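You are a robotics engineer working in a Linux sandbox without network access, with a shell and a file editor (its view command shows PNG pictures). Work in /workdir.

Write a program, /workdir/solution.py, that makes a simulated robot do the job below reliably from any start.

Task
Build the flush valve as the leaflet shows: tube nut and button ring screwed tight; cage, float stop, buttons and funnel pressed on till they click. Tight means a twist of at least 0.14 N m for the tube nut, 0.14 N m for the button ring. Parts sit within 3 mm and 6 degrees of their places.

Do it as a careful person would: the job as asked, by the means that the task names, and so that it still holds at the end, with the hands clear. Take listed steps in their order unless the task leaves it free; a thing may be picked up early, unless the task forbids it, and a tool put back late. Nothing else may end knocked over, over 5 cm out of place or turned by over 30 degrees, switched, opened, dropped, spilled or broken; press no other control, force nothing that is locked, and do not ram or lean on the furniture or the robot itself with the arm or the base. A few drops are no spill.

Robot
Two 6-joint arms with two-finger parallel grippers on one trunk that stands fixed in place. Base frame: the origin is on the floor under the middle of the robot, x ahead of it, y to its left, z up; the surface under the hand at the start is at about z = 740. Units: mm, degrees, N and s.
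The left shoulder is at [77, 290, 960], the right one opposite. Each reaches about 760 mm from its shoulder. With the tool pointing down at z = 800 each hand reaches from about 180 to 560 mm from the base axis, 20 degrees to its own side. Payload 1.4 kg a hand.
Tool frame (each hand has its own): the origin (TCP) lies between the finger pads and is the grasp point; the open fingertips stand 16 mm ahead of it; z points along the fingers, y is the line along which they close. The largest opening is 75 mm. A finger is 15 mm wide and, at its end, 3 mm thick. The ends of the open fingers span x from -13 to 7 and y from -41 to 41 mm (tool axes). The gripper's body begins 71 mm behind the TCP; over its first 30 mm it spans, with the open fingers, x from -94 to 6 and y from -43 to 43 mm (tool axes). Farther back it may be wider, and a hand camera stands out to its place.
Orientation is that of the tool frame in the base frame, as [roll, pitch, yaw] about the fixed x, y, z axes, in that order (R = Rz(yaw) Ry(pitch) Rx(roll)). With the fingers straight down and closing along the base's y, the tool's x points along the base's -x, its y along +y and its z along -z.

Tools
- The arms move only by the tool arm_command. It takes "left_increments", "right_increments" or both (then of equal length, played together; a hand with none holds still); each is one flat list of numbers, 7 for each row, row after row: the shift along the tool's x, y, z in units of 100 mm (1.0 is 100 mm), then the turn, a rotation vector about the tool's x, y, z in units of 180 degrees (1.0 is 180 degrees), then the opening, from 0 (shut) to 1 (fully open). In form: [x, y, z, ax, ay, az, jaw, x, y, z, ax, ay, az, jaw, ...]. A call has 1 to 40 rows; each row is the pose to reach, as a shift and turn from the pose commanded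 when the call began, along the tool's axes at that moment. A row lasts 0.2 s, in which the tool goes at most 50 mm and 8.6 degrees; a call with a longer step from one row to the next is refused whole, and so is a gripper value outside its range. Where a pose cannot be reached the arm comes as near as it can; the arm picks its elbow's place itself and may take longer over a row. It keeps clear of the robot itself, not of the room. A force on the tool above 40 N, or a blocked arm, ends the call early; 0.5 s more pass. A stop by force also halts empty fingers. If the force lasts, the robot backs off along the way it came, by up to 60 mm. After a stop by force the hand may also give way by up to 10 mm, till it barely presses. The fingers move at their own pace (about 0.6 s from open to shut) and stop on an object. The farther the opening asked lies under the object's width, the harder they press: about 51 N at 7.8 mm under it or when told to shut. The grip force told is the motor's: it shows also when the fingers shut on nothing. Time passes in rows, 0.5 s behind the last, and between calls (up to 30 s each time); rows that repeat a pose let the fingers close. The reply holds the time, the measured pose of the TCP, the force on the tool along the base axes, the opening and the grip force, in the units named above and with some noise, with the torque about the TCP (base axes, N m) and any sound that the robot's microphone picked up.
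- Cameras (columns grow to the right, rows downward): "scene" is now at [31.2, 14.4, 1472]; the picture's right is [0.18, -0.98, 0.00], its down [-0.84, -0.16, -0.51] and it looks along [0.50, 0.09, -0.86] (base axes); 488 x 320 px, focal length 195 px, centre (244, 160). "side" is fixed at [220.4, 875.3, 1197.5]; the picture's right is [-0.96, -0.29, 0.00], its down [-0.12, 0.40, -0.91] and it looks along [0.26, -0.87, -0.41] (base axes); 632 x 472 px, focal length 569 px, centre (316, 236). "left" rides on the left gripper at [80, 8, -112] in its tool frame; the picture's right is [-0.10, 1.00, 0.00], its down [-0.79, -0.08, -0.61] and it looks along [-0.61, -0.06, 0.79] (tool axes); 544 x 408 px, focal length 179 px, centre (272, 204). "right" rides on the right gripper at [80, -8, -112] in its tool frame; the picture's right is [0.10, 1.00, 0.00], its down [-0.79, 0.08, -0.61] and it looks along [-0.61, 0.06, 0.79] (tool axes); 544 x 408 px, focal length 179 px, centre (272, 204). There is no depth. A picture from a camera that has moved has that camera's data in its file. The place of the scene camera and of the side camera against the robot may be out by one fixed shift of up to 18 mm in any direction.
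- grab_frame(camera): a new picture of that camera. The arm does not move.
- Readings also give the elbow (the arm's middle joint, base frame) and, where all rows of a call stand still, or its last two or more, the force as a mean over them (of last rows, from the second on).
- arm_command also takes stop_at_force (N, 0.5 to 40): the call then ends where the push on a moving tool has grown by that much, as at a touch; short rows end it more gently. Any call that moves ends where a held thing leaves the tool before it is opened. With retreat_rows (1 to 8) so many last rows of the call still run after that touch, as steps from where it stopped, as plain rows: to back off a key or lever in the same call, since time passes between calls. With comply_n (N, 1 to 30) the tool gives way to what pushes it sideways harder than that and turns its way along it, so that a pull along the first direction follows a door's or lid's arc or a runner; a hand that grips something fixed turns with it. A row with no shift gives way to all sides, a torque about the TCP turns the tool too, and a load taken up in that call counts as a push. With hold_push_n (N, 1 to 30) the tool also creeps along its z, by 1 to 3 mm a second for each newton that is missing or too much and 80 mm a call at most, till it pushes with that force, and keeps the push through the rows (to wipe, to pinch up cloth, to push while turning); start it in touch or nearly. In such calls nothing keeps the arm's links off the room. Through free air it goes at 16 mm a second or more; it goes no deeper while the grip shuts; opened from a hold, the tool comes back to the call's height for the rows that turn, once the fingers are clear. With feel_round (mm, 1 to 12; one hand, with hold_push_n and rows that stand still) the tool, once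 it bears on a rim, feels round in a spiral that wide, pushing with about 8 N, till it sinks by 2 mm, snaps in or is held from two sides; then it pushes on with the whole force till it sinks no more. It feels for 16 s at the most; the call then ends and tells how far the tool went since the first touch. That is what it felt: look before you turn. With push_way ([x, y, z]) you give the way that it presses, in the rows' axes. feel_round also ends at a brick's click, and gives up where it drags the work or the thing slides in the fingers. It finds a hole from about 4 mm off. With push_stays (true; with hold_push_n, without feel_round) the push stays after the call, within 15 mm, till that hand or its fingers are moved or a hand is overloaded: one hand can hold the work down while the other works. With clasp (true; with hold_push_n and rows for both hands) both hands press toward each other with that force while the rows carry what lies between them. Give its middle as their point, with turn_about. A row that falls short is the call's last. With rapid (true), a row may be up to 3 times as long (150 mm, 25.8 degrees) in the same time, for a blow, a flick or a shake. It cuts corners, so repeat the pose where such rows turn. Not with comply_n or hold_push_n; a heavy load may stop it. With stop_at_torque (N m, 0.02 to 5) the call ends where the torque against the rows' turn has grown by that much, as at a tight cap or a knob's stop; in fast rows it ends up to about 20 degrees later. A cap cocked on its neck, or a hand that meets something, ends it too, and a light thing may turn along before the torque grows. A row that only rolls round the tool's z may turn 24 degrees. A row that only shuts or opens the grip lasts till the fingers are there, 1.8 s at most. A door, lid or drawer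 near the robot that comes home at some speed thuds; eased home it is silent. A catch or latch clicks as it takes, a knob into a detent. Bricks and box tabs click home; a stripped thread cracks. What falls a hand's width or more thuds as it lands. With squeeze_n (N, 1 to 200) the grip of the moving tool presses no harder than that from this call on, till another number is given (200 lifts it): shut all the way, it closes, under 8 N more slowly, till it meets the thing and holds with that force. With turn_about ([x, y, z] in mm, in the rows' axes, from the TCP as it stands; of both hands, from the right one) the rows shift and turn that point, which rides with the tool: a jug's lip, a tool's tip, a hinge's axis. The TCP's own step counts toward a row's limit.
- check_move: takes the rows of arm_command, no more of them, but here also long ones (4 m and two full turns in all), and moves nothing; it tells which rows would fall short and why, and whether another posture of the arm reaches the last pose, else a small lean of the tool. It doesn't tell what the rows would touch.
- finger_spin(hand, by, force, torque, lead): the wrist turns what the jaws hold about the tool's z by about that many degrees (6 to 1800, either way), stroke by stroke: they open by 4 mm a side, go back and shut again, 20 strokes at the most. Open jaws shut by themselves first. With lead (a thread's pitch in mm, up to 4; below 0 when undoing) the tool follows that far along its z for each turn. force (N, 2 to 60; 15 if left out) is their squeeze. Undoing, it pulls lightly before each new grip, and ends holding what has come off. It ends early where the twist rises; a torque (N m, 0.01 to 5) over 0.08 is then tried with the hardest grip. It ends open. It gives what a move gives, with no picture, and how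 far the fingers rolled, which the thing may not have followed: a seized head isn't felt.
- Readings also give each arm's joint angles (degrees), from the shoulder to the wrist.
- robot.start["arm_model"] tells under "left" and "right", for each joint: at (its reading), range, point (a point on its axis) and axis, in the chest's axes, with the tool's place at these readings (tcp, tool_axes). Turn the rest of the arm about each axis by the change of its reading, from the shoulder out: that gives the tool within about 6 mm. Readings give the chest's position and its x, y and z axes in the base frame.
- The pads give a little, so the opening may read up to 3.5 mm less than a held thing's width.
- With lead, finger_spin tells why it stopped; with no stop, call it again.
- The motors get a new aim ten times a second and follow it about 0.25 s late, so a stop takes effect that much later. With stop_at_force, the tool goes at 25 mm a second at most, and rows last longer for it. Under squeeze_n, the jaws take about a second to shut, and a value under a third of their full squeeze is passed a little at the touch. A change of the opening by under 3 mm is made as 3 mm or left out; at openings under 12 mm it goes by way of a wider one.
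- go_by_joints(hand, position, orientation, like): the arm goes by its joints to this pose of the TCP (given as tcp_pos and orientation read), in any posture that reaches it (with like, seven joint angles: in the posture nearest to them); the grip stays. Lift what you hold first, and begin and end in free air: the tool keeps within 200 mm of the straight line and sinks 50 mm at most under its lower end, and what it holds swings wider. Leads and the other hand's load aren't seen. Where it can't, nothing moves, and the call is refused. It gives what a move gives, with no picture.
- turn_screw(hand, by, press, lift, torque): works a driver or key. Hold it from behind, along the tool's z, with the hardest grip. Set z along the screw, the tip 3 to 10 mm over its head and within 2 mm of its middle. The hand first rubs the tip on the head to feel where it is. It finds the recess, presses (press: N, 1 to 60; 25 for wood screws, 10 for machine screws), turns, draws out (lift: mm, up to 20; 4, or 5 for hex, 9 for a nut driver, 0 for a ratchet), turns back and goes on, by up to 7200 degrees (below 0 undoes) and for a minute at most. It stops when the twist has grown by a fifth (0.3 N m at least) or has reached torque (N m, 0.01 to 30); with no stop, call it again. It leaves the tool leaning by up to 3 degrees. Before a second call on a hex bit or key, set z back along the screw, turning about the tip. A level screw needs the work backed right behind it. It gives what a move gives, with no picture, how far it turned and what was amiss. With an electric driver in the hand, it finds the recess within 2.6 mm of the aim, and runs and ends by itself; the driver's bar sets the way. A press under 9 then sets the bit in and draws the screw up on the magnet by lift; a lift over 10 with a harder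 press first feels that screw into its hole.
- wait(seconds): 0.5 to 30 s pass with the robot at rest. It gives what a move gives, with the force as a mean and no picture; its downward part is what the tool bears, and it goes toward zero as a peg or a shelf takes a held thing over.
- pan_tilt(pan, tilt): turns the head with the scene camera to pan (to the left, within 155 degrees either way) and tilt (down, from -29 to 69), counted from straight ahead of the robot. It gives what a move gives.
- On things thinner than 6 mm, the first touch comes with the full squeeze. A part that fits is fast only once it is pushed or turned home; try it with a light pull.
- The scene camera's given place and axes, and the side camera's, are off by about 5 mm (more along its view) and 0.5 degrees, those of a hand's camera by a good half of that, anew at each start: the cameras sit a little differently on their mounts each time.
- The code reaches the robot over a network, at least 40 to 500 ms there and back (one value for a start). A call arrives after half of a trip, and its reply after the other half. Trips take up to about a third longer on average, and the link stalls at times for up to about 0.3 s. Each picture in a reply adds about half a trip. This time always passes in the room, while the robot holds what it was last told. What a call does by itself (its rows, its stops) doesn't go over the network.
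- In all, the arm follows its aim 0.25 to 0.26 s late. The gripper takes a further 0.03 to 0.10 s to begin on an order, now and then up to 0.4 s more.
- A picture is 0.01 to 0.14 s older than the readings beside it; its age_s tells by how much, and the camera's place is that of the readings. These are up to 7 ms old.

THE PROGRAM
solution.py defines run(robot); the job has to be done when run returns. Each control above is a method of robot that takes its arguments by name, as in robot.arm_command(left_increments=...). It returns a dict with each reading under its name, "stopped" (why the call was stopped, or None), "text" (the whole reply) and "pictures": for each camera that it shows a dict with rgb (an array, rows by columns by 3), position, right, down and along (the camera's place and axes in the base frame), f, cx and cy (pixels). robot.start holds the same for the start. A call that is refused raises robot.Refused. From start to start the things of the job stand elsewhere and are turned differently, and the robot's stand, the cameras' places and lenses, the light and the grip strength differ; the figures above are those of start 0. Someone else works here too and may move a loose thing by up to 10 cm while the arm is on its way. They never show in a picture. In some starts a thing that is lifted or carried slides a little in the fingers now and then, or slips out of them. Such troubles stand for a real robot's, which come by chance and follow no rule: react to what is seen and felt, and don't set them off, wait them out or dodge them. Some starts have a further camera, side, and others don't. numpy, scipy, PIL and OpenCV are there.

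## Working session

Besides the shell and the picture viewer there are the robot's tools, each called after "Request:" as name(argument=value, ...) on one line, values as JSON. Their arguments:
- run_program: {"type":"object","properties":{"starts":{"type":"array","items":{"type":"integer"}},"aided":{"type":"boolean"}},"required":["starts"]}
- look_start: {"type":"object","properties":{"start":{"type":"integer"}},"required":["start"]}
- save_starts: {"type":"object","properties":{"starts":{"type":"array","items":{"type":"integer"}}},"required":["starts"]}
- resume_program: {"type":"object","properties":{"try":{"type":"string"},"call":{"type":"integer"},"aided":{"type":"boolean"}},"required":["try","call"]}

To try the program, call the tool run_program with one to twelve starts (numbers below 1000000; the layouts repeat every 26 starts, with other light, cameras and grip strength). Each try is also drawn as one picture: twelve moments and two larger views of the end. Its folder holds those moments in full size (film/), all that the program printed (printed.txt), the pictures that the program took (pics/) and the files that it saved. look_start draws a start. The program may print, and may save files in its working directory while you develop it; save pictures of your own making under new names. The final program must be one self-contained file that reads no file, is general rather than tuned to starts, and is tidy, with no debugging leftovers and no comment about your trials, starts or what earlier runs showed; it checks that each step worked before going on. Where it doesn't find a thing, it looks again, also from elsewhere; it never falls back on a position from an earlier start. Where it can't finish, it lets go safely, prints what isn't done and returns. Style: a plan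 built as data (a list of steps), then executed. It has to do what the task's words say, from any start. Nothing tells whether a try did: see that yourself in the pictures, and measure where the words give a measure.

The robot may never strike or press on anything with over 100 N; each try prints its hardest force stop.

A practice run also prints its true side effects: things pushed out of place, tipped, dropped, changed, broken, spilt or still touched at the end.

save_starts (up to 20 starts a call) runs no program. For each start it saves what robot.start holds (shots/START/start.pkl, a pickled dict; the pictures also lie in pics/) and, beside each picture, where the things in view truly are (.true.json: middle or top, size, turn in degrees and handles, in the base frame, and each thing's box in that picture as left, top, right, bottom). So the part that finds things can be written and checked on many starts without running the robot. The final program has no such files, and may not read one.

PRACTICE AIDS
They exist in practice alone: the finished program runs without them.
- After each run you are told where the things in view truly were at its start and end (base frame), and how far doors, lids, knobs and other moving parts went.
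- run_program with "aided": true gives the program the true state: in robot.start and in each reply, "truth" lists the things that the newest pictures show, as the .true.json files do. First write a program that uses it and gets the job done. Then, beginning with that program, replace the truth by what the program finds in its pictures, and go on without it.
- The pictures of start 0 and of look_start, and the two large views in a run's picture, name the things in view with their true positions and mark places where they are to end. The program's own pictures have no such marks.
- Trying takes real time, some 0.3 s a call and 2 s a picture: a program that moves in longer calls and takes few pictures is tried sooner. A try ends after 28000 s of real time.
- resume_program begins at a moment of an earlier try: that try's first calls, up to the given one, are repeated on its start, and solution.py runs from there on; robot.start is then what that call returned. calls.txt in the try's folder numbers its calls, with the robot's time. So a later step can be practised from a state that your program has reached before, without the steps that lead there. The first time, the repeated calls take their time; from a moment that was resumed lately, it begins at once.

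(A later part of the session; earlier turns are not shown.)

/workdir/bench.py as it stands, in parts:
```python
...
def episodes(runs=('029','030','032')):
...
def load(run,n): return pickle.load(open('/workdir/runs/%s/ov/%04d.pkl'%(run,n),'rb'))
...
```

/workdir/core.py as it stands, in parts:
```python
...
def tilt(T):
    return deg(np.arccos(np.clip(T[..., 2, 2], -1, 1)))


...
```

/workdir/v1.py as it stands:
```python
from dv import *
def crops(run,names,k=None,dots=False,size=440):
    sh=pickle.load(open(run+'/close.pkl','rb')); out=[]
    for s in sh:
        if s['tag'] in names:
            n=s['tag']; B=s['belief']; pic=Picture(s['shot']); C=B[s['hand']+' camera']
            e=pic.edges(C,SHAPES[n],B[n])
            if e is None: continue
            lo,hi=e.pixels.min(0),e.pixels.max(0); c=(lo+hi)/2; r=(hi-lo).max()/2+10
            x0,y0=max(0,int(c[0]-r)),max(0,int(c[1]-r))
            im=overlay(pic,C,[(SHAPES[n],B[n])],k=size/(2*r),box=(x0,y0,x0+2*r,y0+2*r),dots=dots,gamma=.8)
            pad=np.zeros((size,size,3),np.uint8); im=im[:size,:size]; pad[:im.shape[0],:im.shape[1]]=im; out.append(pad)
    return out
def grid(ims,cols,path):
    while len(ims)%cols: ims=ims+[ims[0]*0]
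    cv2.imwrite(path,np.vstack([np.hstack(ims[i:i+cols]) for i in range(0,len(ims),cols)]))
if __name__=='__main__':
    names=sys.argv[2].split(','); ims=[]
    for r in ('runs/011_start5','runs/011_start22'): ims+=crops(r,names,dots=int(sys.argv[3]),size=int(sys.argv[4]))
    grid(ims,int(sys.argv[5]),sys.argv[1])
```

```bash
cd /workdir && cat src/g_scene.py
```

```text
# ---------------------------------------------------------------- the scene

def best_first(merit):
    order = np.argsort(-merit, axis=None)
    return order[np.isfinite(merit.flat[order])]


class Scene:
    """What stands where, and the moves and views that this leaves free."""

    def __init__(self, robot):
        self.robot = robot
        self.belief = Belief([*SHAPES, 'left camera', 'right camera', 'head'])
        self.arms = Arms(robot, self.belief)
        self.fixtures, self.table, self.leaflet, self.site = [], None, None, None
        self.held = {}          # hand: the part that it grips, and the grasp
        self.random = np.random.default_rng(0)
        self.mounts = {hand: inv(self.arms.read_pose(hand)) @ Picture(robot.start['pictures'][hand]).stated
                       for hand in SIDE}
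        for hand, mount in self.mounts.items():
            self.belief.put(hand + ' camera', hand, mount, spread([2, 2, 5], 0.3), mount)

    def parts(self):
        return [name for name in SHAPES if name in self.belief]

    def root(self, name):
        """The hand that carries a part, or None."""
        while name not in (None, *SIDE):
            name = self.belief.parent[name]
        return name

    def arm_solids(self, hand, q, opening=None):
        """The solids of an arm and their poses at the readings q; with an opening given, of the empty hand."""
        belief = self.belief
        frames = [belief.base(hand) @ T for T in links(hand, q + belief.bend(hand, q))]
        held = [(SHAPES[name], frames[-1] @ inv(belief[hand]) @ belief[name])
                for name in self.parts() if self.root(name) == hand and opening is None]
        solids = gripper(hand, opening or round(self.arms.opening(hand)))
        return [(solid, frames[-1]) for solid in solids] + held + [(solid, frames[k]) for k, solid in ARM_LINKS]

    def other_arm(self, hand):
        return self.arm_solids(OTHER[hand], self.arms.joints(OTHER[hand]))

    def standing(self, but=()):
        return self.fixtures + [(SHAPES[name], self.belief[name]) for name in self.parts()
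                                if name not in but and not self.root(name)]

    def room(self, hand, q, obstacles, opening=None, arm=None):
        """The gap that the arm keeps at each of the readings q; arm is the other arm's solids.

        With an opening given the hand is at work, and its fingertips may come closer than the rest.
        """
        solids, least = self.arm_solids(hand, q, opening), np.full(len(q), FAR)
        for k, (solid, poses) in enumerate(solids):
            near = obstacles + [(TRUNK, np.eye(4))] * (k < len(solids) - 2)
            gaps = np.minimum(clearance(solid, poses, near), headroom(solid, poses))
            least = np.minimum(least, 3 * gaps + 1.5 if opening and k == 0 else gaps)
            if arm:
                least = np.minimum(least, clearance(solid, poses, arm, ARM_MARGIN))
        return least

    def ease_of(self, hand, poses, obstacles, opening, rise=40, strict=True, push=0, arm=None):
        """How comfortably the hand works at each pose, up to rise mm above it, and pushing down; -inf where it can't."""
        merit, flat = np.full(poses.shape[:-2], -np.inf), poses.reshape(-1, 4, 4)
        k = np.flatnonzero((flat[:, 2, 2] < 0.1) & (abs(flat[:, 2, 1]) < 0.55))
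        q, raised = self.belief.reach(hand, flat[k]), self.belief.reach(hand, lifted(flat[k], rise))
        pressed = self.arms.pushing(hand, q, [0, 0, 12], push)
        margin = np.min([joint_margin(q), joint_margin(raised), joint_margin(pressed) + 4], axis=0)
        keep = (margin > (7 if strict else 1)) & (abs(q - raised).max(1) < 60)
        keep &= np.all([headroom(solid, flat[k]) > 0.5 for solid in gripper(hand, opening)], axis=0)
        k, margin = k[keep], margin[keep]
        gap = self.room(hand, q[keep], obstacles, opening, self.other_arm(hand) if self.busy(OTHER[hand]) else arm)
        for solid, T in self.arm_solids(hand, pressed[keep], opening)[:-2] if push else ():
            gap = np.minimum(gap, clearance(solid, T, [(TRUNK, np.eye(4))], ARM_MARGIN))
        slant = ((180 - tilt(flat[k])) / 40) ** 2 + 4 * abs(flat[k, 2, 1])
        cost = 12 / gap.clip(0.5, 15) + 12 / margin.clip(1, 30) + slant
        merit.flat[k] = np.where(gap > (3 if strict else 0.5), -cost, -np.inf)
        return merit

    def grasp_merits(self, hand, name, T, spare, **needs):
        """Rates every grasp and heading for the part at T."""
        (every, clear), obstacles = grasps(name), self.standing([name])
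        merit = np.full(clear.shape, -np.inf)
        for width in {g.width for g in every}:
            rows = [k for k, g in enumerate(every) if g.width == width and clear[k].any()]
            poses = T @ np.array([every[k].tool(HEADINGS) for k in rows])
            usable = clear[rows]
            rated = np.full(usable.shape, -np.inf)
            rated[usable] = self.ease_of(hand, poses[usable], obstacles, every[rows[0]].opening(spare), **needs)
            merit[rows] = rated
        return merit

    def route(self, hand, goal):
        """Joint stations that lead to the goal in free air, or None; it climbs from both ends till they can be joined."""
        belief, obstacles, arm = self.belief, self.standing(), self.other_arm(hand)
        ends = np.array([self.arms.joints(hand), goal])
        gaps, places, known = self.room(hand, ends, obstacles, arm=arm), belief.tool(hand, ends)[:, :3, 3], {}

        def free(a, b, margin):
            key = a.tobytes() + b.tobytes(), margin
            if key not in known:
                q = np.linspace(a, b, int(abs(b - a).max() / 2.5) + 3)
                away = norm(belief.tool(hand, q)[:, None, :3, 3] - places, axis=2)
                wanted = np.minimum(margin, (gaps - 1.5 + margin / 150 * away).min(1))
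                known[key] = (self.room(hand, q, obstacles, arm=arm) >= wanted).all()
            return known[key]

        def climb(q, margin, jitter):
            chain = [q]
            for rise in (30, 50, 60, 70):
                T = belief.tool(hand, chain[-1])
                steps = np.r_[[belief.reach(hand, shift(z=rise) @ T)], chain[-1] + self.random.normal(0, jitter, (40, 6))]
                steps = steps.clip(JOINT_MIN + 3, JOINT_MAX - 3)
                gain = (belief.tool(hand, steps)[:, 2, 3] - T[2, 3]).clip(None, rise)
                merit = gain + 2 * self.room(hand, steps, obstacles, arm=arm) - norm(steps - chain[-1], axis=1) / 4
                chain += list(islice((q for q in steps[best_first(merit)[:6]] if free(chain[-1], q, margin)), 1))
            return chain

        if gaps[1] < 0:
            return None
        if free(*ends, 18):
            return [goal]
        for margin, jitter in ((18, 4), (18, 8), (18, 14), (14, 20), (12, 8), (12, 14), (10, 25), (10, 25)):
            out, back = (climb(q, margin, jitter) for q in ends)
            for i, j in sorted(np.ndindex(len(out), len(back)), key=sum):
                if free(out[i], back[j], margin):
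                    way = out[:i + 1] + back[j::-1]
                    for k in range(len(way) - 2, 0, -1):
                        if free(way[k - 1], way[k + 1], margin):
                            del way[k]
                    return way[1:]
        return None

    def above(self, hand, T):
        """The lowest pose straight over T at which the hand has room to swing, open and shut, or else the roomiest."""
        poses = shift(z=np.arange(0, 200, 15)) @ T
        q = self.belief.reach(hand, poses)
        gaps = self.room(hand, q, self.standing(), arm=self.other_arm(hand))
        passable = np.logical_and.accumulate((joint_margin(q) > 2) & (gaps > gaps[0] - 1.5))
        if not self.busy(hand):
            gaps = np.minimum(gaps, clearance(MITTEN, poses, self.standing()) + 8)
        return poses[np.where(passable, gaps.clip(None, 14), -np.inf).argmax()]

    def travel(self, hand, T, opening=None):
        """Takes the hand to T through free air, and the other hand out of its way if need be."""
        arms, belief = self.arms, self.belief
        first = self.above(hand, belief[hand])
        if first[2, 3] > belief[hand][2, 3] + 1:
            arms.line(hand, first, mm=25, hold=0)
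        if opening:
            arms.grip(hand, opening)
        last = self.above(hand, T)
        way = self.route(hand, belief.reach(hand, last))
        if way is None and not self.busy(OTHER[hand]) and not self.parked(OTHER[hand]) and T is not PARK[hand]:
            self.park(OTHER[hand])
            way = self.route(hand, belief.reach(hand, last))
        if way is None:
            raise NoWay('no free way for the %s hand' % hand)
        arms.sweep(hand, way)
        if last[2, 3] > T[2, 3] + 1:
            arms.line(hand, T, mm=20)

    def busy(self, hand):
        return hand in self.held

    def parked(self, hand):
        return norm((self.belief[hand] - PARK[hand])[:3, 3]) < 50

    def park(self, hand):
        if not self.parked(hand) and not self.busy(hand):
            self.travel(hand, PARK[hand])

    def make_way(self, hand, poses, opening=None):
        """Parks the other hand if it is near where this one is going to work."""
        solids = self.arm_solids(hand, self.belief.reach(hand, np.array(poses)), opening)
        if min(clearance(solid, T, self.other_arm(hand), ARM_MARGIN).min() for solid, T in solids) < 18:
            self.park(OTHER[hand])

    def views(self, hand, point, merit, distances=(130, 170, 220), but=(), arm=None):
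        """The poses from which the hand's camera sees the point, best first; merit rates the directions to the camera."""
        mount = self.belief.local[hand + ' camera']
        rays = np.array([(turn('y', -a) @ turn('x', b))[:3, 2]
                         for a, b in ((14, -28), (14, 28), (33, -38), (33, 38), (0, -40), (0, 40))])
        spots = mount[:3, 3] + np.multiply.outer(distances, rays).reshape(-1, 3)
        heading, lean = np.mgrid[-180:180:15, -25:81:13].reshape(2, -1)
        poses = (shift(*point) @ down(heading, lean)[:, None] @ shift(*-spots.T)).reshape(-1, 4, 4)
        poses = np.r_[poses, [self.belief[hand]]]
        q = self.belief.reach(hand, poses)
        eyes, seen = carry(poses, mount[:3, 3]), carry(inv(poses @ mount), point)
        score = merit(unit(eyes - point)) - np.log(seen[:, 2].clip(1)) - norm(q - self.arms.joints(hand), axis=1) / 400
        score[-1] += 0.3 if (abs(seen[-1, :2]) / [0.9, 0.6] < seen[-1, 2]).all() else -np.inf
        keep = (joint_margin(q) > 6) & np.isfinite(score) & (abs(q[:, 0]) < 100)
        arm = self.other_arm(hand) if arm is None else arm
        for solid, T in self.standing(but) + arm[1:2]:
            if solid.distance(carry(inv(T), point)) > 0:
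                keep[keep] = ~solid.hides(carry(inv(T), eyes[keep]), carry(inv(T), point))
        keep[-1] &= not any(solid.hides(mount[None, :3, 3], carry(inv(poses[-1]), point))[0]
                            for solid, _ in self.arm_solids(hand, q[-1])[:2])
        order = best_first(np.where(keep, score, -np.inf))
        for first in range(0, len(order), 60):
            batch = order[first:first + 60]
            yield from poses[batch[self.room(hand, q[batch], self.standing(), arm=arm) > 15]][::4]

    def go_and_see(self, hand, point, merit, **options):
        """Takes the hand to the best view of the point that it can get to; tells whether there was one."""
        for T in islice(self.views(hand, point, merit, **options), 3):
            try:
                if norm(log(inv(T) @ self.belief[hand])) > 1e-3:
                    self.travel(hand, T)
                return True
            except NoWay:
                continue
        return False

    def frame(self, camera):
        return Picture(self.robot.grab_frame(camera=camera)['pictures'][camera])

    def shoot(self, hand):
        """A picture taken with the arm at rest; the camera's stated place tells where the arm has crept to."""
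        for _ in range(4):
            picture, before = self.frame(hand), self.belief[hand]
            self.belief.read(hand, joints_for(hand, picture.stated @ inv(self.mounts[hand])))
            if norm((self.belief[hand] - before)[:3, 3]) < 0.7:
                break
        return picture

    def look(self, hand, *doubts):
        """Takes a picture and fits the belief to it; returns how well it bears out each part in view."""
        return self.study(self.shoot(hand), hand, *doubts)

    def study(self, picture, hand, *doubts):
        """For doubts, each a part and a spread, it also tries whether these parts have moved by so much."""
        solids = {name: (SHAPES[name], COLOUR[name]) for name in self.parts()}
        own, other = gripper(hand, round(self.arms.opening(hand)))[:2], self.other_arm(hand)
        other = other[:3] + other[-len(ARM_LINKS):]

        @lru_cache(maxsize=1)
        def placed(belief):
            return {name: (SHAPES[name], belief[name]) for name in solids}, [(solid, belief[hand]) for solid in own]

        def screens(belief, name):
            parts, fingers = placed(belief)
            return [v for n, v in parts.items() if n != name] + fingers + other

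        prior = self.belief
        belief, rating = align(prior, picture, hand + ' camera', solids, screens)
        if len(rating) > 1 and mean_share(rating.values()) < 0.55:
            loose = prior.copy()
            loose.unsettle(hand)
            other_belief, second = align(loose, picture, hand + ' camera', solids, screens)
            if mean_share(second.values()) > max(mean_share(rating.values()) + 0.12, 0.55):
                prior, belief, rating = loose, other_belief, second
        doubts = [doubt for doubt in doubts if doubt[0] in rating and rating[doubt[0]][1] < 0.7]
        if doubts:
            loose = prior.copy()
            for doubt in doubts:
                loose.loosen(*doubt)
            loose, second = align(loose, picture, hand + ' camera', solids, screens)
            if any(second[name][1] > max(rating[name][1] + 0.12, FAIR) for name, *_ in doubts if name in second):
                belief, rating = loose, second
        self.belief.become(belief)
        return rating

    def calibrate(self, hand, picture):
        """Fits the camera's place on the hand to the outline of the empty fingers."""
        fingers = {hand: (Fingers(self.arms.opening(hand)), 'dark')}
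        belief, rating = align(self.belief, picture, hand + ' camera', fingers, lambda *_: [])
        if rating[hand][1] > 0.7:
            self.belief.become(belief)
        return rating[hand][1] > 0.7


PARK = {hand: shift(200, 450 * side, 1000) @ down(20 * side, 0) for hand, side in SIDE.items()}
```

```bash
cd /workdir && cat src/i_skills.py; cat bench.py
```

```text
# ---------------------------------------------------------------- handling parts

WORK_ROOM = Solid(box((-100, 135), (-70, 70), (-10, 300)), box((-120, 180), (-115, 115), (33, 300)))
CARRYING_GRIP, HARDEST_GRIP = 35, 200


def pairing(name, pick, place):
    """The best grasp for both ends of a move: its merit, its index and the index of its heading at the pick."""
    total = pick + (place if name in KEYED else place.max(1, keepdims=True))
    return total.max(), *np.unravel_index(total.argmax(), total.shape)


class Handler(Finder):
    """Picks parts up and puts them down."""

    def __init__(self, robot):
        super().__init__(robot)
        self.whim = 0.0         # chance in the choice of grasps, so that attempts differ; from 1 on, cramped ones will do

    def level(self, name):
        """A part's pose; a round part is turned about its axis till its x points ahead, or down if it lies."""
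        T = self.belief[name]
        return T if name in KEYED else T @ turn('z', 180 + bearing(T[2, :2]) if lying(T) else bearing(T[0, :2]))

    def merits(self, name, T, spare=6, strict=True, **needs):
        """For each hand, the merit of every grasp and heading on the part at T."""
        return {hand: self.grasp_merits(hand, name, T, spare, strict=strict and self.whim < 1, **needs)
                + self.whim * self.random.normal(size=(len(grasps(name)[0]), 1)) for hand in SIDE}

    # ------------------------------------------------------------ room on the table

    def free_spots(self, name, lasting):
        """Spots with room for a part, in turn within reach of both hands and of each; lasting ones spare the site."""
        spots = np.mgrid[200:620:15, -570:571:15].reshape(2, -1).T.astype(float)
        points = np.c_[spots, np.full(len(spots), TABLE + 8)]
        gaps = [solid.distance(carry(inv(T), points)) - 12 * (carry(T, solid.extremes)[:, 2].max() > TABLE + 40)
                for solid, T in self.standing([name]) + [(WORK_ROOM, self.site)] * lasting]
        gap = np.min(gaps + [self.inside_table(spots) + 15], axis=0)
        gap -= norm(SHAPES[name].extremes[:, :2], axis=1).max()
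        merit = np.where(gap > 12, gap.clip(0, 45), -np.inf) - norm(spots - self.belief[name][:2, 3], axis=1) / 30
        reach = np.array([norm(spots - shoulder(hand)[:2], axis=1) for hand in SIDE])
        left, right = (abs(reach - 360) - 50).clip(0)
        both, chosen = (reach.max(0) - 450).clip(0) / 2 + (280 - reach.min(0)).clip(0), []
        for cost in (both, left, right, both, left, right):
            for k in best_first(merit - cost)[:1]:
                chosen.append(spots[k])
                merit[norm(spots - spots[k], axis=1) < 70] = -np.inf
        return chosen

    def spread_out(self, name, spots, rest):
        """The poses, at these spots and turned every way, in which a part that rests so is clear of everything."""
        poses = np.array([shift(*spot) @ turn('z', yaw) @ rest for spot in spots for yaw in range(0, 360, 45)])
        return [T for T in poses if clearance(SHAPES[name], T[None], self.standing([name]))[0] > 10
                and self.inside_table(carry(T, SHAPES[name].extremes)[:, :2]).min() > 15]

    def stages(self, name, lasting=False):
        """Free poses for a part on the table, in batches: standing, then lying or turned."""
        spots, (upright, *others) = self.free_spots(name, lasting), rests(name)
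        turned = [upright] if name in KEYED else [R for R in others if lying(R)]
        yield [shift(*spot) @ R for spot in spots for R in [upright] + [R for R in others if not lying(R)] * lasting]
        yield [T for R in turned for T in self.spread_out(name, spots, R)[:24]]

    def crowding(self, site):
        """The parts that lie where the valve would stand at that site."""
        return [name for name in self.parts() if name != 'foot' and not self.belief.parent[name]
                and WORK_ROOM.distance(carry(inv(site) @ self.belief[name], SHAPES[name].extremes)).min() < 0]

    def choose_site(self):
        """Where the foot shall stand: across the robot, with the socket well within reach of one hand."""
        options = []
        for hand, side in SIDE.items():
            for x, y in np.mgrid[280:501:15, 30:241:15].reshape(2, -1).T:
                site = shift(x, y * side, TABLE) @ turn('z', 90 * side)
                near = norm(carry(site, [SOCKET_X, 0, 0])[:2] - shoulder(hand)[:2])
                far = norm(site[:2, 3] - shoulder(OTHER[hand])[:2])
                if (290 < near < 385 and self.inside_table(carry(site, SHAPES['foot'].corners)[:, :2]).min() > 25
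                        and clearance(WORK_ROOM, site[None], self.fixtures)[0] > 0):
                    options.append((abs(near - 330) / 25 + max(far - 450, 0) / 50 + len(self.crowding(site)), site))
        if not options:
            raise Trouble('there is no room on the table')
        return min(options, key=lambda option: option[0])[1]

    # ------------------------------------------------------------ taking

    def confirm(self, hand, name):
        """Makes sure that a part is still about where it is believed to be."""
        if not any(self.sees(hand, name) for _ in range(2)):
            self.lose(self.bottom(name))
            raise Trouble('the %s is not where it was' % name)

    def miss(self, hand, T):
        return (self.belief[hand] - T)[:3, 3]

    def grasp_pose(self, name, grasp, heading):
        """Where the tool has to be to grasp the part as it is now believed to rest."""
        T = self.level(name)
        if name not in KEYED and tilt(T) < 20:
            T = shift(*carry(T, [0, 0, grasp.height])) @ shift(z=-grasp.height)
        return T @ grasp.tool(heading)

    def holds(self, hand):
        """Whether the part is between the fingers; slack ones feel for it."""
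        name, grasp = self.held[hand]
        if self.arms.reply[hand + '_gripper_force'] < 0.35:
            self.arms.grip(hand, 0, 2.5)
        return self.arms.opening(hand) > grasp.width * (0.75 if SHAPES[name].give else 1) - 6.5

    def clamp(self, hand, squeeze=CARRYING_GRIP):
        """Shuts the hand on its part; one that gives is only just pinched, so that it stays round."""
        name, grasp = self.held[hand]
        if SHAPES[name].give and grasp.mounts:
            self.arms.grip(hand, grasp.width - 2.8)
        else:
            self.arms.grip(hand, 0, squeeze)

    def close_on(self, hand, name, grasp, heading, squeeze):
        """Brings the open hand down round a part and shuts it."""
        arms = self.arms
        for slack in (1.3, 1.3, 1.7, 2.1, 2.6, 3.2):
            arms.line(hand, self.grasp_pose(name, grasp, heading), mm=16)
            self.confirm(hand, name)
            miss = self.miss(hand, self.grasp_pose(name, grasp, heading))
            there = (abs(miss) < [slack, slack, slack + 0.2]).all()
            if there or norm(miss) > 15:
                break
        if not there:
            raise Trouble('the %s hand does not get round the %s' % (hand, name))
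        self.held[hand] = name, grasp
        self.clamp(hand, squeeze)
        if not self.holds(hand) or arms.opening(hand) > grasp.width + 2:
            raise Trouble('the fingers missed the %s' % name)

    def seize(self, hand, name, grasp, heading, squeeze=CARRYING_GRIP, spare=6):
        """Goes to a part, makes sure that it is still there, and shuts the hand on it."""
        arms, target = self.arms, self.grasp_pose(name, grasp, heading)
        over = carry(self.belief[name], SHAPES[name].extremes)[:, 2].max() - target[2, 3] + 16
        self.make_way(hand, [target, shift(z=40) @ target], grasp.opening(spare))
        self.travel(hand, lifted(target, min(over + 14, 60)), grasp.opening(spare))
        self.confirm(hand, name)
        target = self.grasp_pose(name, grasp, heading)
        if norm(self.miss(hand, target)[:2]) > 2.5:
            arms.line(hand, lifted(target, min(over + 4, 55)))
        self.close_on(hand, name, grasp, heading, squeeze)

    def take(self, hand, name, grasp):
        """Takes in that the fingers have centred the part and now carry it."""
        belief = self.belief
        belief.attach(name, hand)
        belief.loosen(name, spread([0.4, 2, 0.3], [2, 0.6, 0.6 if name in KEYED else 2]), grasp.pads)
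        belief.pin(name, lambda T: np.r_[carry(T, [0, 0, grasp.height])[1], T[1, 2]], [0.2, 0.01])

    def pick(self, hand, name, grasp, heading):
        self.seize(hand, name, grasp, heading)
        self.take(hand, name, grasp)
        self.arms.line(hand, shift(z=30) @ self.belief[hand], mm=20)
        self.check_held(hand)

    def check_held(self, hand, viewers=(), doubts=()):
        """Looks at the part in the fingers, allowing for its having slid."""
        name, grasp = self.held[hand]
        if not self.holds(hand):
            raise Trouble('the %s has slipped out of the fingers' % name)
        for viewer in (hand, *viewers):
            slide = spread([4, 0.2, 4], [0.5, 6, 1])
            rating = self.look(viewer, (name, slide, grasp.pads), *doubts)
            if viewer == hand and name in rating and rating[name][1] < FAIR:
                self.look(hand, (name, 2.5 * slide, grasp.pads))

    # ------------------------------------------------------------ putting down

    def tool_for(self, name, T):
        """The tool's pose that puts the held part at T."""
        return T @ inv(self.belief.local[name])

    def best_turn(self, hand, T, **needs):
        """The merit and the turn about its axis with which the held part is best put at T."""
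        name, grasp = self.held[hand]
        turns = turn('z', np.zeros(1) if name in KEYED else np.arange(0, 360, 5.0))
        poses = self.tool_for(name, shift(z=2.5) @ T @ turns)
        merit = self.ease_of(hand, poses, self.standing(), grasp.opening(4), strict=False, **needs)
        return merit.max(), turns[merit.argmax()]

    def spin_for(self, hand, T, **needs):
        merit, spin = self.best_turn(hand, T, **needs)
        if not np.isfinite(merit):
            raise Trouble('the %s cannot be put there as it is held' % self.held[hand][0])
        return spin

    def carry_to(self, hand, T):
        name, grasp = self.held[hand]
        self.make_way(hand, [self.tool_for(name, T)])
        self.travel(hand, self.tool_for(name, T))
        self.belief.loosen(name, spread([0.5, 0.1, 0.5], [0.1, 1, 0.1]), grasp.pads)

    def let_go(self, hand, rise=35):
        arms = self.arms
        arms.line(hand, self.belief[hand], hold=2)
        arms.grip(hand, self.held.pop(hand)[1].opening(4))
        arms.line(hand, lifted(self.belief[hand], rise), mm=20)

    def put_down(self, hand, T):
        arms, belief, name = self.arms, self.belief, self.held[hand][0]
        T = T @ self.spin_for(hand, T)
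        self.carry_to(hand, shift(z=25) @ T)
        self.check_held(hand)
        arms.line(hand, self.tool_for(name, shift(z=6) @ T), mm=16)
        arms.line(hand, self.tool_for(name, shift(z=-2.5) @ T), mm=4, touch=True)
        belief.attach(name, None)
        belief.loosen(name, spread([1, 1, 2], 2))
        self.settle(name)
        self.let_go(hand)
        self.confirm(hand, name)

    def put_aside(self, hand):
        """Puts the held part down wherever that is easiest."""
        for batch in self.stages(self.held[hand][0]):
            rated = [(self.best_turn(hand, T)[0], T) for T in batch]
            merit, T = max(rated, key=lambda option: option[0], default=(-np.inf, None))
            if np.isfinite(merit):
                return self.put_down(hand, T)
        raise Trouble('there is no place to put the %s down' % self.held[hand][0])

    # ------------------------------------------------------------ whole moves

    def next_move(self, name, goals):
        """The first move on the best way to one of the goals, by way of the table if need be.

        A goal is a pose (None for the part's seat) with its merits.  Returns the hand, the grasp, its heading, the pose
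        to take the part to, and whether that is a goal.
        """
        start, staged = self.merits(name, self.level(name)), []
        nodes = ends = [(T, merits, 0.0) for T, merits in goals]
        for batch in ([], *self.stages(name)):
            staged += [(T, self.merits(name, T)) for T in batch]
            for _ in range(2):
                nodes = ends + [(T, m, max(worth + pairing(name, m[h], n[h])[0] - 3 for _, n, worth in nodes for h in SIDE))
                                for T, m in staged]
            total, hand, T, merits, worth = max(((worth + pairing(name, start[h], m[h])[0], h, T, m, worth)
                                                 for T, m, worth in nodes for h in SIDE), key=lambda option: option[0])
            if total > (-16 if batch else -8):
                break
        if not np.isfinite(total):
            raise Trouble('no grasp brings the %s nearer to its place' % name)
        _, k, heading = pairing(name, start[hand], merits[hand])
        return hand, grasps(name)[0][k], HEADINGS[heading], T, worth == 0

    def tumble(self, name):
        """Turns a part that is upside down towards upright, and lets it go just over the table."""
        every = [Grasp(lean, *UPSIDE_DOWN_GRIPS[name], False) for lean in LEANS if abs(lean) > 100]
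        tools, obstacles = np.array([g.tool(HEADINGS) for g in every]), self.standing([name])
        turned = next((R for R in rests(name) if 60 < tilt(R) < tilt(self.belief[name]) - 20),
                      on_table(SHAPES[name], turn('y', 60)))

        def rate(hand, T):
            return self.ease_of(hand, T @ tools, obstacles, every[0].opening(6), strict=False)

        start = {hand: rate(hand, self.level(name)) for hand in SIDE}
        poses = self.spread_out(name, self.free_spots(name, False), turned)[:24]
        for rise in (4, 12, 24, 40):
            options = [(*pairing(name, start[hand], rate(hand, shift(z=rise) @ T)), hand, shift(z=rise) @ T)
                       for hand in SIDE for T in poses]
            if any(option[0] > -12 - rise / 2 for option in options):
                break
        if not any(np.isfinite(option[0]) for option in options):
            raise Trouble('the %s cannot be turned over' % name)
        _, k, heading, hand, T = max(options, key=lambda option: option[0])
        self.pick(hand, name, every[k], HEADINGS[heading])
        self.carry_to(hand, T @ self.spin_for(hand, T))
        self.dropped(name)
        self.let_go(hand)
        self.search(name)

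    def fetch(self, name, goals):
        """Leaves the part in a hand that can take it to one of the goals(); returns that hand and goal."""
        for _ in range(5):
            if name in self.unproven:
                self.check_ends(name)
            if name in UPSIDE_DOWN_GRIPS and tilt(self.belief[name]) > 120:
                self.tumble(name)
                continue
            hand, grasp, heading, T, last = self.next_move(name, goals())
            self.pick(hand, name, grasp, heading)
            if last:
                return hand, T
            self.put_down(hand, T)
        raise Trouble('the %s does not get into a good grasp' % name)

    def move(self, name, poses):
        """Takes a part to one of these poses on the table."""
        self.put_down(*self.fetch(name, lambda: [(T, self.merits(name, T)) for T in poses]))

    def clear_away(self, name):
        """Takes a part off the site, if it can be done, in the way that it rests or upright."""
        rest = tilt(self.belief[name])
        self.move(name, [T for batch in self.stages(name, lasting=True) for T in batch
                         if tilt(T) < 1 or abs(tilt(T) - rest) < 10][:14])
"""replay of the looks in bring_on episodes against the truth.  bench.py VARIANT part,part [verbose ep]"""
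from harness import *
import re,multiprocessing as mp
FIT={f.part:f for f in PLAN}
def episodes(runs=('029','030','032')):
    out=[]
    for f in sorted(sum([glob.glob('/workdir/runs/%s_start*/log.txt'%r) for r in runs],[])):
        cur=None
        for l in open(f):
            m=re.search(r'> bring_on (\w+) ([a-z ]+)',l)
            if m: cur=(f[14:25],m[1],m[2].strip(),[]); out.append(cur)
            if re.search(r'< bring_on|Trouble',l): cur=None
            m=re.search(r'  look . #(\d+)',l)
            if cur and m and int(m[1]) not in cur[3]: cur[3].append(int(m[1]))
    return [e for e in out if len(e[3])>2]
def load(run,n): return pickle.load(open('/workdir/runs/%s/ov/%04d.pkl'%(run,n),'rb'))
def err(B,t,fit):
    if fit.part not in t or fit.base not in t or t[fit.part]['tilt']>30 and fit.part not in REVERSIBLE: return None
    Q=truepose(t[fit.base]); h=fit.stops[0][0]; mid=SHAPES[fit.part].middle
    true=np.array(t[fit.part]['centre'])-carry(Q,[fit.seat[0],0,fit.seat[1]])
    bel=carry(B[fit.part],mid)-carry(B[fit.base],[fit.seat[0],0,fit.seat[1]])
    F=B['foot']; R=(turn('z',t['foot']['yaw'])@inv(F))[:3,:3] if 'foot' in t else np.eye(3)
    return R@bel-true
class Stub(Builder):
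    def __init__(s,d):
        s.belief=d['before'].copy(); s.held={}; s.trust=dict.fromkeys(SHAPES,2.); s.viewpoint=np.zeros(3); s.open=d['openings']; me=s; s.pics={}
        class A:
            def opening(a,h): return me.open[h]
            def joints(a,h): return me.belief.joints[h]
        s.arms=A()
    def shoot(s,h): return s.pics[h]
    def holds(s,h): return True
def replay(ep,recorded=False):
    run,hand,part,ns_=ep; fit=FIT[part]; D=[load(run,n) for n in ns_]; S=Stub(D[0]); E=[]
    pads=next(x[2] for d in D for x in d['doubts'] if x[0]==part); g=type('G',(),dict(pads=pads))
    S.held[hand]=part,g; groups=[]
    for n,d in zip(ns_,D):
        if d['hand']==hand and (not groups or norm(d['before'].joints[hand]-groups[-1][-1][1]['before'].joints[hand])>.05 or groups[-1][-1][1]['hand']!=hand): groups.append([])
        if groups: groups[-1].append((n,d))
    for k,G in enumerate(groups):
        if recorded: B=G[-1][1]['after']
        else:
            z=S.belief[hand][2,3]; S.pics={}
            for n,d in G:
                if d['hand'] not in S.pics: S.pics[d['hand']]=Picture(d['shot'])
            for h in SIDE: S.belief.read(h,G[-1][1]['before'].joints[h])
            S.open=G[-1][1]['openings']
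            if k and S.belief[hand][2,3]<z-1 and S.height(fit)<fit.stops[0][0]+1.5: S.jostle(fit,g)
            S.check_held(hand,[h for h in S.pics if h!=hand],[SHOVED]*(k>0)); B=S.belief
        e=err(B,G[-1][1]['truth'],fit)
        if e is not None and k: E.append((G[-1][0],e))
    return E
def job(a):
    t=time.process_time()
    try: return replay(*a),time.process_time()-t
    except StopIteration: return [],0
if __name__=='__main__':
    parts=[p.replace('_',' ') for p in sys.argv[2].split(',')] if len(sys.argv)>2 and sys.argv[2]!='all' else list(FIT)
    eps=[e for e in episodes() if e[2] in parts]
    if len(sys.argv)>3: eps=[e for e in eps if e[0][1:3]+'/'+e[0][-2:] in sys.argv[3].split(',')]
    eps=[(a,b,c,d[:40]) for a,b,c,d in eps]
    with mp.Pool(2) as p: R=p.map(job,[(e,sys.argv[1]=='rec') for e in eps],1)
    for part in parts:
        rs=[(e,r) for e,(r,_) in zip(eps,R) if e[2]==part and r]
        if not rs: continue
        X=np.array([x for _,r in rs for _,x in r]); xy=norm(X[:,:2],axis=1); z=abs(X[:,2])
        print('%-12s n%4d xy %s z %s bad %.1f%%'%(part,len(X),np.percentile(xy,[50,90,97]).round(1),np.percentile(z,[50,90,97]).round(1),100*((xy>2)|(z>3)).mean()),
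              ' '.join('%s/%s:%d/%d'%(e[0][1:3],e[0][-2:],sum(norm(x[:2])>2 or abs(x[2])>3 for _,x in r),len(r)) for e,r in rs if any(norm(x[:2])>2 or abs(x[2])>3 for _,x in r)))
        if len(sys.argv)>3:
            for e,r in rs: print(e[0],' '.join('%d%s'%(n,x.round(1)) for n,x in r))
    print('cpu %.0f'%sum(t for _,t in R))
```

```bash
cd /workdir && grep -n "def truepose" -A14 harness.py; time python3 bench.py rec all; time python3 bench.py new large_button,small_button
```

```text
tube         n  94 xy [ 0.9  7.4 81.9] z [0.3 0.7 7.4] bad 23.4% 30/67:3/3 32/75:19/19
nut          n 204 xy [  0.9  59.2 148.3] z [ 0.5 59.  79.1] bad 23.0% 29/53:2/8 29/54:2/8 29/58:5/5 30/62:3/11 30/63:6/6 30/67:7/7 30/69:17/17 32/56:1/19 32/72:1/13 32/73:2/14 32/75:1/4
seal         n  72 xy [0.7 1.2 1.4] z [0.3 0.6 0.7] bad 1.4% 32/56:1/1
piston       n  79 xy [0.7 1.1 1.4] z [0.3 0.6 0.7] bad 0.0% 
ring float   n  67 xy [0.6 1.2 4.5] z [0.3 0.7 1.1] bad 6.0% 29/55:4/8
cage         n 127 xy [0.6 1.3 1.6] z [0.3 0.7 2.9] bad 3.9% 30/62:1/7 32/70:4/9
side float   n  67 xy [0.7 1.1 1.5] z [0.3 0.7 0.9] bad 0.0% 
float stop   n  51 xy [0.7 1.2 1.3] z [0.3 0.5 0.6] bad 0.0% 
cover        n 112 xy [0.7 1.4 1.6] z [0.3 0.7 1. ] bad 0.0% 
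button ring  n  60 xy [0.8 1.4 2.4] z [0.4 1.  5.5] bad 10.0% 29/55:4/4 29/61:1/4 30/65:1/4
small button n 146 xy [1.8 4.  5.1] z [1.2 3.2 5.2] bad 54.8% 29/52:3/8 29/54:1/7 29/58:7/16 30/62:7/11 30/68:18/19 32/70:1/2 32/72:15/19 32/73:4/4 32/89:19/19 32/90:5/16
large button n 106 xy [0.7 1.9 4.8] z [0.4 1.1 5.7] bad 9.4% 29/52:1/5 29/55:1/6 29/61:1/8 30/65:2/7 30/68:1/3 32/89:3/9 32/90:1/4
funnel       n  84 xy [ 2.1 58.4 58.8] z [ 0.4 56.5 57.3] bad 53.6% 29/54:3/4 29/55:3/4 29/57:1/8 29/58:4/4 29/61:8/8 30/62:4/9 30/68:4/5 30/69:7/7 32/70:3/4 32/73:1/4 32/75:4/4 32/89:3/3
cpu 2
large button n 106 xy [0.6 1.6 4.7] z [0.5 1.5 7.1] bad 7.5% 29/55:1/6 29/57:2/5 30/65:1/7 30/69:1/3 32/89:3/9
small button n 146 xy [2.3 4.1 4.7] z [1.3 3.  4.7] bad 56.2% 29/52:3/8 29/54:1/7 29/58:13/16 30/62:11/11 30/68:19/19 32/70:1/2 32/72:7/19 32/72:1/6 32/73:4/4 32/89:19/19 32/90:3/16
cpu 278
real	0m1.492s
user	0m1.474s
sys	0m0.635s

real	2m24.876s
user	4m36.600s
sys	0m1.569s
```

```bash
cd /workdir && grep -n "truepose" *.py | head -3; python3 bench.py rec small_button 30/68,32/72,32/89,29/58,29/52; grep -n "button" src/c_parts.py
```

```text
bench.py:19:    Q=truepose(t[fit.base]); h=fit.stops[0][0]; mid=SHAPES[fit.part].middle
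dv.py:12:def truepose(t):
fit.py:30:            if n in NAME: poses[s,NAME[n]]=shift(*(turn('z',t['yaw'])[:3,0]*(2.5 if NAME[n]=='foot' else 0)))@truepose(t)
small button n  87 xy [2.2 4.1 4.6] z [1.4 3.6 6.1] bad 71.3% 29/52:3/8 29/58:7/16 30/68:18/19 32/72:15/19 32/89:19/19
029_start52 1107[ 1.3 -1.   1. ] 1112[ 1.9 -0.5  0.4] 1117[ 1.9 -0.8  0.5] 1122[0.3 0.5 1. ] 1127[1.1 0.  0.8] 1131[ 2.1 -0.5  0.9] 1136[1.4 0.2 0.7] 1140[ 1.1 -0.4  0.6]
029_start58 1029[ 1.5 -0.2  1. ] 1034[1.8 0.2 0.5] 1039[ 1.7 -0.6  0.8] 1044[ 1.6 -0.4  0.9] 1049[2.1 0.7 1. ] 1054[ 2.  -0.3  0.3] 1059[ 2.1 -0.6 -0.3] 1064[ 2.5 -0.9  0.5] 1069[2.2 0.1 0.8] 1074[2.  0.1 0.4] 1079[ 2.5 -0.8  0. ] 1084[ 1.4 -0.   0.7] 1089[ 2.2 -0.1  0.4] 1094[ 1.2 -0.5  1.2] 1099[1.2 0.  0.6] 1104[ 1.1 -0.2  0.8]
030_start68 1235[-3.6  2.6  2.5] 1239[-1.5  0.3  1.6] 1243[-4.6  2.7  3.8] 1247[-3.5  2.2  2.3] 1251[-3.2  1.9  3.1] 1255[-3.7  2.4  2.4] 1259[-2.   0.9  1.6] 1263[-3.7  1.8  2.4] 1267[-2.7  1.   1.7] 1271[-3.   1.4  2.2] 1275[-3.8  2.7  2.4] 1279[-3.3  1.4  2.6] 1283[-4.5  2.5  2.2] 1287[-4.   2.2  3.3] 1291[-2.3  0.8  2.1] 1295[-3.5  1.9  2.5] 1300[-2.   1.2  2.3] 1304[-2.5  1.7  2.5] 1308[-3.5  1.3  1.9]
032_start72 1053[1.3 0.6 2.3] 1057[0.6 0.6 3.1] 1061[1.  0.  2.9] 1065[-0.1  0.1  3.5] 1070[ 1.2 -0.1  3.2] 1074[-0.4  1.3  3. ] 1078[ 0.1 -0.2  3.5] 1082[0.6 0.5 3.3] 1086[-0.4  0.6  3.1] 1091[ 1.  -0.2  1.7] 1095[-1.1  0.2  4.5] 1099[ 1.7 -0.6  1.9] 1103[-0.3  0.7  3.6] 1107[-0.3 -0.2  3.7] 1112[-1.9  0.9  6.3] 1116[-1.2  0.7  6.4] 1120[-1.5  0.7  5.6] 1124[-2.   1.5  6. ] 1128[-2.9  3.3  7.6]
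032_start72 1334[-1.   1.4 -0.3] 1339[-1.5  1.3  0. ] 1344[-0.9  0.7  0.1] 1349[-1.1  1.  -0.7] 1354[-1.2  0.9 -0.5] 1359[-0.8  1.1 -0.4]
032_start89 979[-3.5  0.2  1.4] 984[-3.9  0.5  1.2] 988[-4.  -0.2  2. ] 992[-3.2  0.4  1.3] 996[-3.8  0.8  1.9] 1000[-3.8 -0.1  1.2] 1004[-4.   0.7  1.3] 1008[-3.9  0.7  1.4] 1012[-3.7  1.   1.3] 1016[-3.4  1.   1.4] 1020[-3.5  0.8  1.2] 1024[-3.5  0.3  1.9] 1028[-3.1  0.9  1.3] 1032[-3.4  1.1  1.4] 1036[-3.2  0.   1.5] 1040[-2.7  0.2  1.4] 1044[-3.2  0.2  1.6] 1048[-3.2  1.8  1.4] 1052[-2.8  1.4  1.3]
cpu 0
34:    'button ring': Solid(sleeve(27.9, 22.6, 0, 15)),
35:    'large button': Solid(knob(10.4, 19, 3.7)),
36:    'small button': Solid(knob(7.4, 19, 2.7)),
40:          'cage': 'white', 'side float': 'green', 'float stop': 'orange', 'cover': 'grey', 'button ring': 'chrome',
41:          'large button': 'chrome', 'small button': 'chrome', 'funnel': 'blue'}
43:KNOBS = ('float stop', 'large button', 'small button')
44:REVERSIBLE = ('tube', 'ring float', 'side float', 'button ring', *KNOBS)      # in outline, both ends look the same
51:         'cover': [(18.5, 43.8, 12.5), (10.5, 57.8, 9, False)], 'button ring': [(9.5, 55.8, 10)],
52:         'large button': [(13, 20.8, 11.5)], 'small button': [(12.5, 14.8, 13)], 'funnel': [(25, 41.8, 7)]}
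54:                     'large button': (7, 20.8, 10), 'small button': (7, 14.8, 10), 'funnel': (7, 32.8, 9)}
```

```bash
cd /workdir && cat src/c_parts.py; cat ov.py | head -50
```

```text
# ---------------------------------------------------------------- the parts

SOCKET_X, ROD_X, BLUE_X, GREEN_X = 64.0, -50.0, -9.8, 12.1


def peg(radius, low, high, bevel, x=0.0):
    return Lathe([(0, low), (radius, low), (radius, high - bevel), (radius - bevel, high), (0, high)], x)


def knob(radius, height, bore):
    return Lathe([(0, 10), (bore, 10), (bore, 0.8), (bore + 0.8, 0), (radius, 0), (radius, height - 1.5),
                  (radius - 1.5, height), (0, height)])


SHAPES = {
    'foot': Solid(sleeve(36, 0, 0, 16), Lathe([(29.4, 16), (33, 16), (33, 24), (30.6, 24), (29.4, 22.8)]),
                  peg(5, 16, 72, 1.1), peg(8, 15.5, 50, 0.3, ROD_X), peg(4, 50, 100, 1, ROD_X),
                  Lathe([(13.2, 15.8), (16.5, 15.8), (16.5, 34), (14.1, 34), (13.2, 33)], SOCKET_X),
                  box((-65.7, -32), (-14.6, 14.6), (0.3, 15.3)), box((30, 82.9), (-18.7, 18.7), (0.3, 15.6))),
    'tube': Solid(sleeve(13, 9.2, 0, 134)),
    'nut': Solid(Lathe([(16.8, 0), (20.9, 0), (20.9, 15), (13.3, 15), (13.3, 10), (16.8, 10)])),
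    'seal': Solid(Lathe([(5.3, 0), (23.9, 0), (23.9, 3.8), (9.5, 3.8), (9.5, 13.8), (5.3, 13.8)]), give=0.04),
    'piston': Solid(Lathe([(5.4, 0), (22, 0), (22, 3.9), (11, 3.9), (11, 66.5), (9.5, 68), (0, 68), (0, 60), (5.4, 60)])),
    'ring float': Solid(sleeve(21.9, 11.6, 0, 30)),
    'cage': Solid(sleeve(28.9, 26.5, 0, 9.7), sleeve(28.9, 26.5, 29.7, 99.8)),
    'side float': Solid(sleeve(14.8, 4.4, 0, 28)),
    'float stop': Solid(knob(7.9, 17.1, 4.2)),
    'cover': Solid(Lathe([(0, 0), (24.3, 0), (25.2, 1), (25.2, 7.8), (28.9, 7.8), (28.9, 13.7), (21.9, 13.7), (21.9, 21.8),
                          (0, 21.8)]),
                   sleeve(18, 14.4, 7.9, 13.7, SOCKET_X), box((27, 48), (-7, 7), (8, 13.6)),
                   peg(3.45, 21.8, 30.8, 0.7, BLUE_X), peg(2.45, 21.8, 30.8, 0.7, GREEN_X)),
    'button ring': Solid(sleeve(27.9, 22.6, 0, 15)),
    'large button': Solid(knob(10.4, 19, 3.7)),
    'small button': Solid(knob(7.4, 19, 2.7)),
    'funnel': Solid(Lathe([(13.3, 0), (16.4, 0), (16.4, 14.8), (20.9, 26), (17.7, 26), (13.3, 14.8)])),
}
COLOUR = {'foot': 'grey', 'tube': 'white', 'nut': 'black', 'seal': 'red', 'piston': 'blue', 'ring float': 'yellow',
          'cage': 'white', 'side float': 'green', 'float stop': 'orange', 'cover': 'grey', 'button ring': 'chrome',
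          'large button': 'chrome', 'small button': 'chrome', 'funnel': 'blue'}
KEYED = ('foot', 'cover')         # all other parts are round
KNOBS = ('float stop', 'large button', 'small button')
REVERSIBLE = ('tube', 'ring float', 'side float', 'button ring', *KNOBS)      # in outline, both ends look the same

# Where a part is gripped: height on its axis, width there, how far along the fingers the pads meet it,
# and False if that grip serves only to move it over the table.
GRIPS = {'foot': [(50, 10, 4)], 'tube': [(108, 26, 7)], 'nut': [(9.5, 41.8, 9)], 'seal': [(10, 19, 11.5)],
         'piston': [(50, 22, 7)], 'ring float': [(19, 43.8, 7)], 'cage': [(82, 57.8, 4), (45, 57.8, 10, False)],
         'side float': [(17, 29.6, 7)], 'float stop': [(10, 15.8, 10), (9, 15.8, 13)],
         'cover': [(18.5, 43.8, 12.5), (10.5, 57.8, 9, False)], 'button ring': [(9.5, 55.8, 10)],
         'large button': [(13, 20.8, 11.5)], 'small button': [(12.5, 14.8, 13)], 'funnel': [(25, 41.8, 7)]}
UPSIDE_DOWN_GRIPS = {'nut': (5.5, 41.8, 9), 'seal': (1.9, 47.8, 9), 'piston': (2, 44, 7), 'float stop': (7, 15.8, 10),
                     'large button': (7, 20.8, 10), 'small button': (7, 14.8, 10), 'funnel': (7, 32.8, 9)}
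LEANS, HEADINGS = np.arange(-180, 180, 5.0), np.arange(-180, 180, 15.0)
PAD_X = 1.5


@dataclass(frozen=True)
class Grasp:
    lean: float
    height: float
    width: float
    depth: float
    mounts: bool = True
    x: float = 0.0

    def tool(self, heading):
        """The tool's pose in the part's frame; leaning fingers sit higher, so that their corners reach no lower."""
        tips = np.array([(x - PAD_X, z - self.depth) for x, z, _ in FINGER[0][:3]])
        upward = (abs(self.lean) < 55) - 1.0 * (abs(self.lean) > 125)
        dip = (upward * tips @ [np.sin(rad(self.lean)), np.cos(rad(self.lean))]).max() - tips[0, 1]
        raised = self.height + upward * max(dip, 0)
        return shift(self.x, 0, raised) @ down(heading, self.lean) @ shift(-PAD_X, 0, -self.depth)

    @property
    def pads(self):
        """Where in the tool's frame the pads meet the part."""
        return shift(PAD_X, 0, self.depth)

    def opening(self, spare):
        return min(round(self.width + 2 * spare), 75)


@lru_cache(maxsize=None)
def grasps(name):
    """The grasps of a part, and for each of them and each heading whether the open hand is clear of the part."""
    every, clear = [], []
    for grip in GRIPS[name]:
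        here = [Grasp(lean, *grip) for lean in LEANS]
        poses = np.array([g.tool(HEADINGS if name in KEYED else HEADINGS[:1]) for g in here])
        tips, *rest = (clearance(solid, poses.reshape(-1, 4, 4), [(SHAPES[name], np.eye(4))]).reshape(len(here), -1)
                       for solid in gripper('left', here[0].opening(4)))
        every += here
        clear += list(np.broadcast_to((tips > 0.3) & (np.min(rest, axis=0) > 3), (len(here), len(HEADINGS))))
    return every, np.array(clear)


def on_table(solid, R):
    """The pose in which a solid, turned so, touches the table with its middle over the origin."""
    return shift(*-carry(R, solid.middle)[:2], TABLE - carry(R, solid.extremes)[:, 2].min()) @ R


@lru_cache(maxsize=None)
def rests(name):
    """The poses in which a part can rest on the table; upright comes first."""
    solid, found = SHAPES[name], [np.eye(4)]
    if name not in KEYED:
        r, z = np.vstack([piece.profile for piece in solid.pieces]).T
        hull = ConvexHull(np.c_[np.r_[r, -r], np.r_[z, z]])
        for (a, b), (nr, nz, _) in zip(hull.points[hull.simplices], hull.equations):
            if nr > -0.01 and nz > -0.99 and norm(b - a) > 11:
                found.append(turn('y', 180 - deg(np.arctan2(nr, nz))))
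    return [on_table(solid, R) for R in found]


def lying(T):
    return 20 < tilt(T) < 160
"""ov.py run calls [dots] [size] [radius px] [focus]: crops of looks with the belief drawn in"""
from harness import *
from v1 import grid
def crop(run,n,dots=1,size=400,rad_=None,focus=None):
    d=pickle.load(open('/workdir/runs/%s/ov/%04d.pkl'%(run,n),'rb')); B=d['after']; pic=Picture(d['shot']); C=B[d['hand']+' camera']; f=focus or d['focus']
    items=[(SHAPES[k],B[k]) for k in SHAPES if k in B]
    if f in B and rad_!=0:
        X=carry(inv(C)@B[f],SHAPES[f].middle); c=pic.project(X); r=rad_ or max(30,1.4*SHAPES[f].radius*pic.focal/X[2])
    else: c=np.array([272,204]); r=272
    x0,y0=[int(np.clip(c[i]-r,0,max(0,pic.extent[i]-2*r))) for i in (0,1)]
    im=overlay(pic,C,items,k=size/(2*r),box=(x0,y0,x0+2*r,y0+2*r),dots=dots,gamma=.8)
    pad=np.zeros((size,size,3),np.uint8); im=im[:size,:size]; pad[:im.shape[0],:im.shape[1]]=im
    cv2.putText(pad,'%d%s'%(n,d['hand'][0]),(4,18),0,.6,(0,255,255),2); return pad
if __name__=='__main__':
    a=sys.argv; ims=[crop(a[1],int(n),*[int(v) for v in a[3:6]],*a[6:]) for n in a[2].split(',')]
    size=ims[0].shape[0]; grid(ims,min(len(ims),1600//size),'/workdir/v/a.png')
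```

```bash
cd /workdir && python3 - <<'E'
from bench import *
for e in episodes():
    if e[2]=='small button':
        d=load(e[0],e[3][2]); B=d['after']; L=B.local['small button']
        print(e[0],e[1],len(e[3]),e[3][:8],'lean %.0f'%tilt(L), L[:3,3].round(1), 'true tilt',d['truth'].get('small button',{}).get('tilt'), 'bel tilt %.1f'%tilt(B['small button']))
E
```

```text
029_start52 right 18 [1101, 1102, 1105, 1107, 1110, 1112, 1115, 1117] lean 141 [-7.   0.1 24.9] true tilt 2 bel tilt 0.5
029_start54 left 16 [1002, 1004, 1007, 1009, 1012, 1014, 1017, 1019] lean 140 [-7.2  0.3 22.7] true tilt 1 bel tilt 0.5
029_start55 left 6 [1078, 1079, 1082, 1083, 1086, 1087] lean 141 [-8.8 -0.  23.3] true tilt 2 bel tilt 0.7
029_start57 left 10 [922, 923, 925, 926, 929, 930, 933, 934] lean 143 [-5.1  0.  23.1] true tilt 0 bel tilt 2.4
029_start58 right 34 [1022, 1024, 1027, 1029, 1032, 1034, 1037, 1039] lean 143 [-5.9  0.  23.9] true tilt 2 bel tilt 0.8
029_start61 left 6 [986, 988, 990, 992, 995, 997] lean 141 [-6.3 -0.2 24.7] true tilt 0 bel tilt 0.5
030_start62 left 24 [1131, 1133, 1136, 1137, 1140, 1141, 1144, 1146] lean 144 [-10.6  -0.2  27.4] true tilt 4 bel tilt 0.9
030_start65 right 10 [1175, 1177, 1179, 1181, 1183, 1185, 1187, 1189] lean 141 [-7.7  0.  23.8] true tilt 1 bel tilt 0.8
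030_start68 right 70 [1229, 1231, 1233, 1235, 1237, 1239, 1241, 1243] lean 144 [-6.1 -0.6 24.4] true tilt 3 bel tilt 0.9
030_start69 right 6 [1300, 1302, 1305, 1307, 1310, 1312] lean 141 [-7.9  0.  23.9] true tilt 1 bel tilt 0.9
032_start56 right 8 [1071, 1072, 1075, 1076, 1079, 1080, 1083, 1084] lean 141 [-7.3  0.1 23.6] true tilt 3 bel tilt 1.0
032_start70 left 6 [1113, 1115, 1118, 1120, 1123, 1125] lean 140 [-6.6  0.1 23.8] true tilt 1 bel tilt 1.0
032_start72 right 116 [1047, 1049, 1051, 1053, 1055, 1057, 1059, 1061] lean 143 [-4.6  0.2 20.5] true tilt 177 bel tilt 1.4
032_start72 left 14 [1327, 1329, 1332, 1334, 1337, 1339, 1342, 1344] lean 142 [-4.9 -0.  22.6] true tilt 3 bel tilt 2.0
032_start73 right 10 [1027, 1028, 1031, 1032, 1035, 1036, 1039, 1040] lean 140 [-5.6  0.1 23.7] true tilt 6 bel tilt 0.4
032_start75 right 6 [1050, 1052, 1055, 1057, 1060, 1062] lean 141 [-7.5 -0.  23.2] true tilt 2 bel tilt 0.8
032_start89 right 60 [973, 975, 977, 979, 982, 984, 986, 988] lean 141 [-5.3  0.  22.2] true tilt 1 bel tilt 1.2
032_start90 left 34 [990, 992, 995, 997, 1000, 1002, 1005, 1007] lean 140 [-6.   0.2 23.9] true tilt 1 bel tilt 0.3
```

```bash
cd /workdir && python3 ov.py 032_start89 973,975,977,979,982,984,986,988 1 400 45 "small button" && cp v/a.png v/b.png && python3 ov.py 032_start89 973,975,977,979,982,984,986,988 0 400 45 "small button"
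```

```text
(no output)
```

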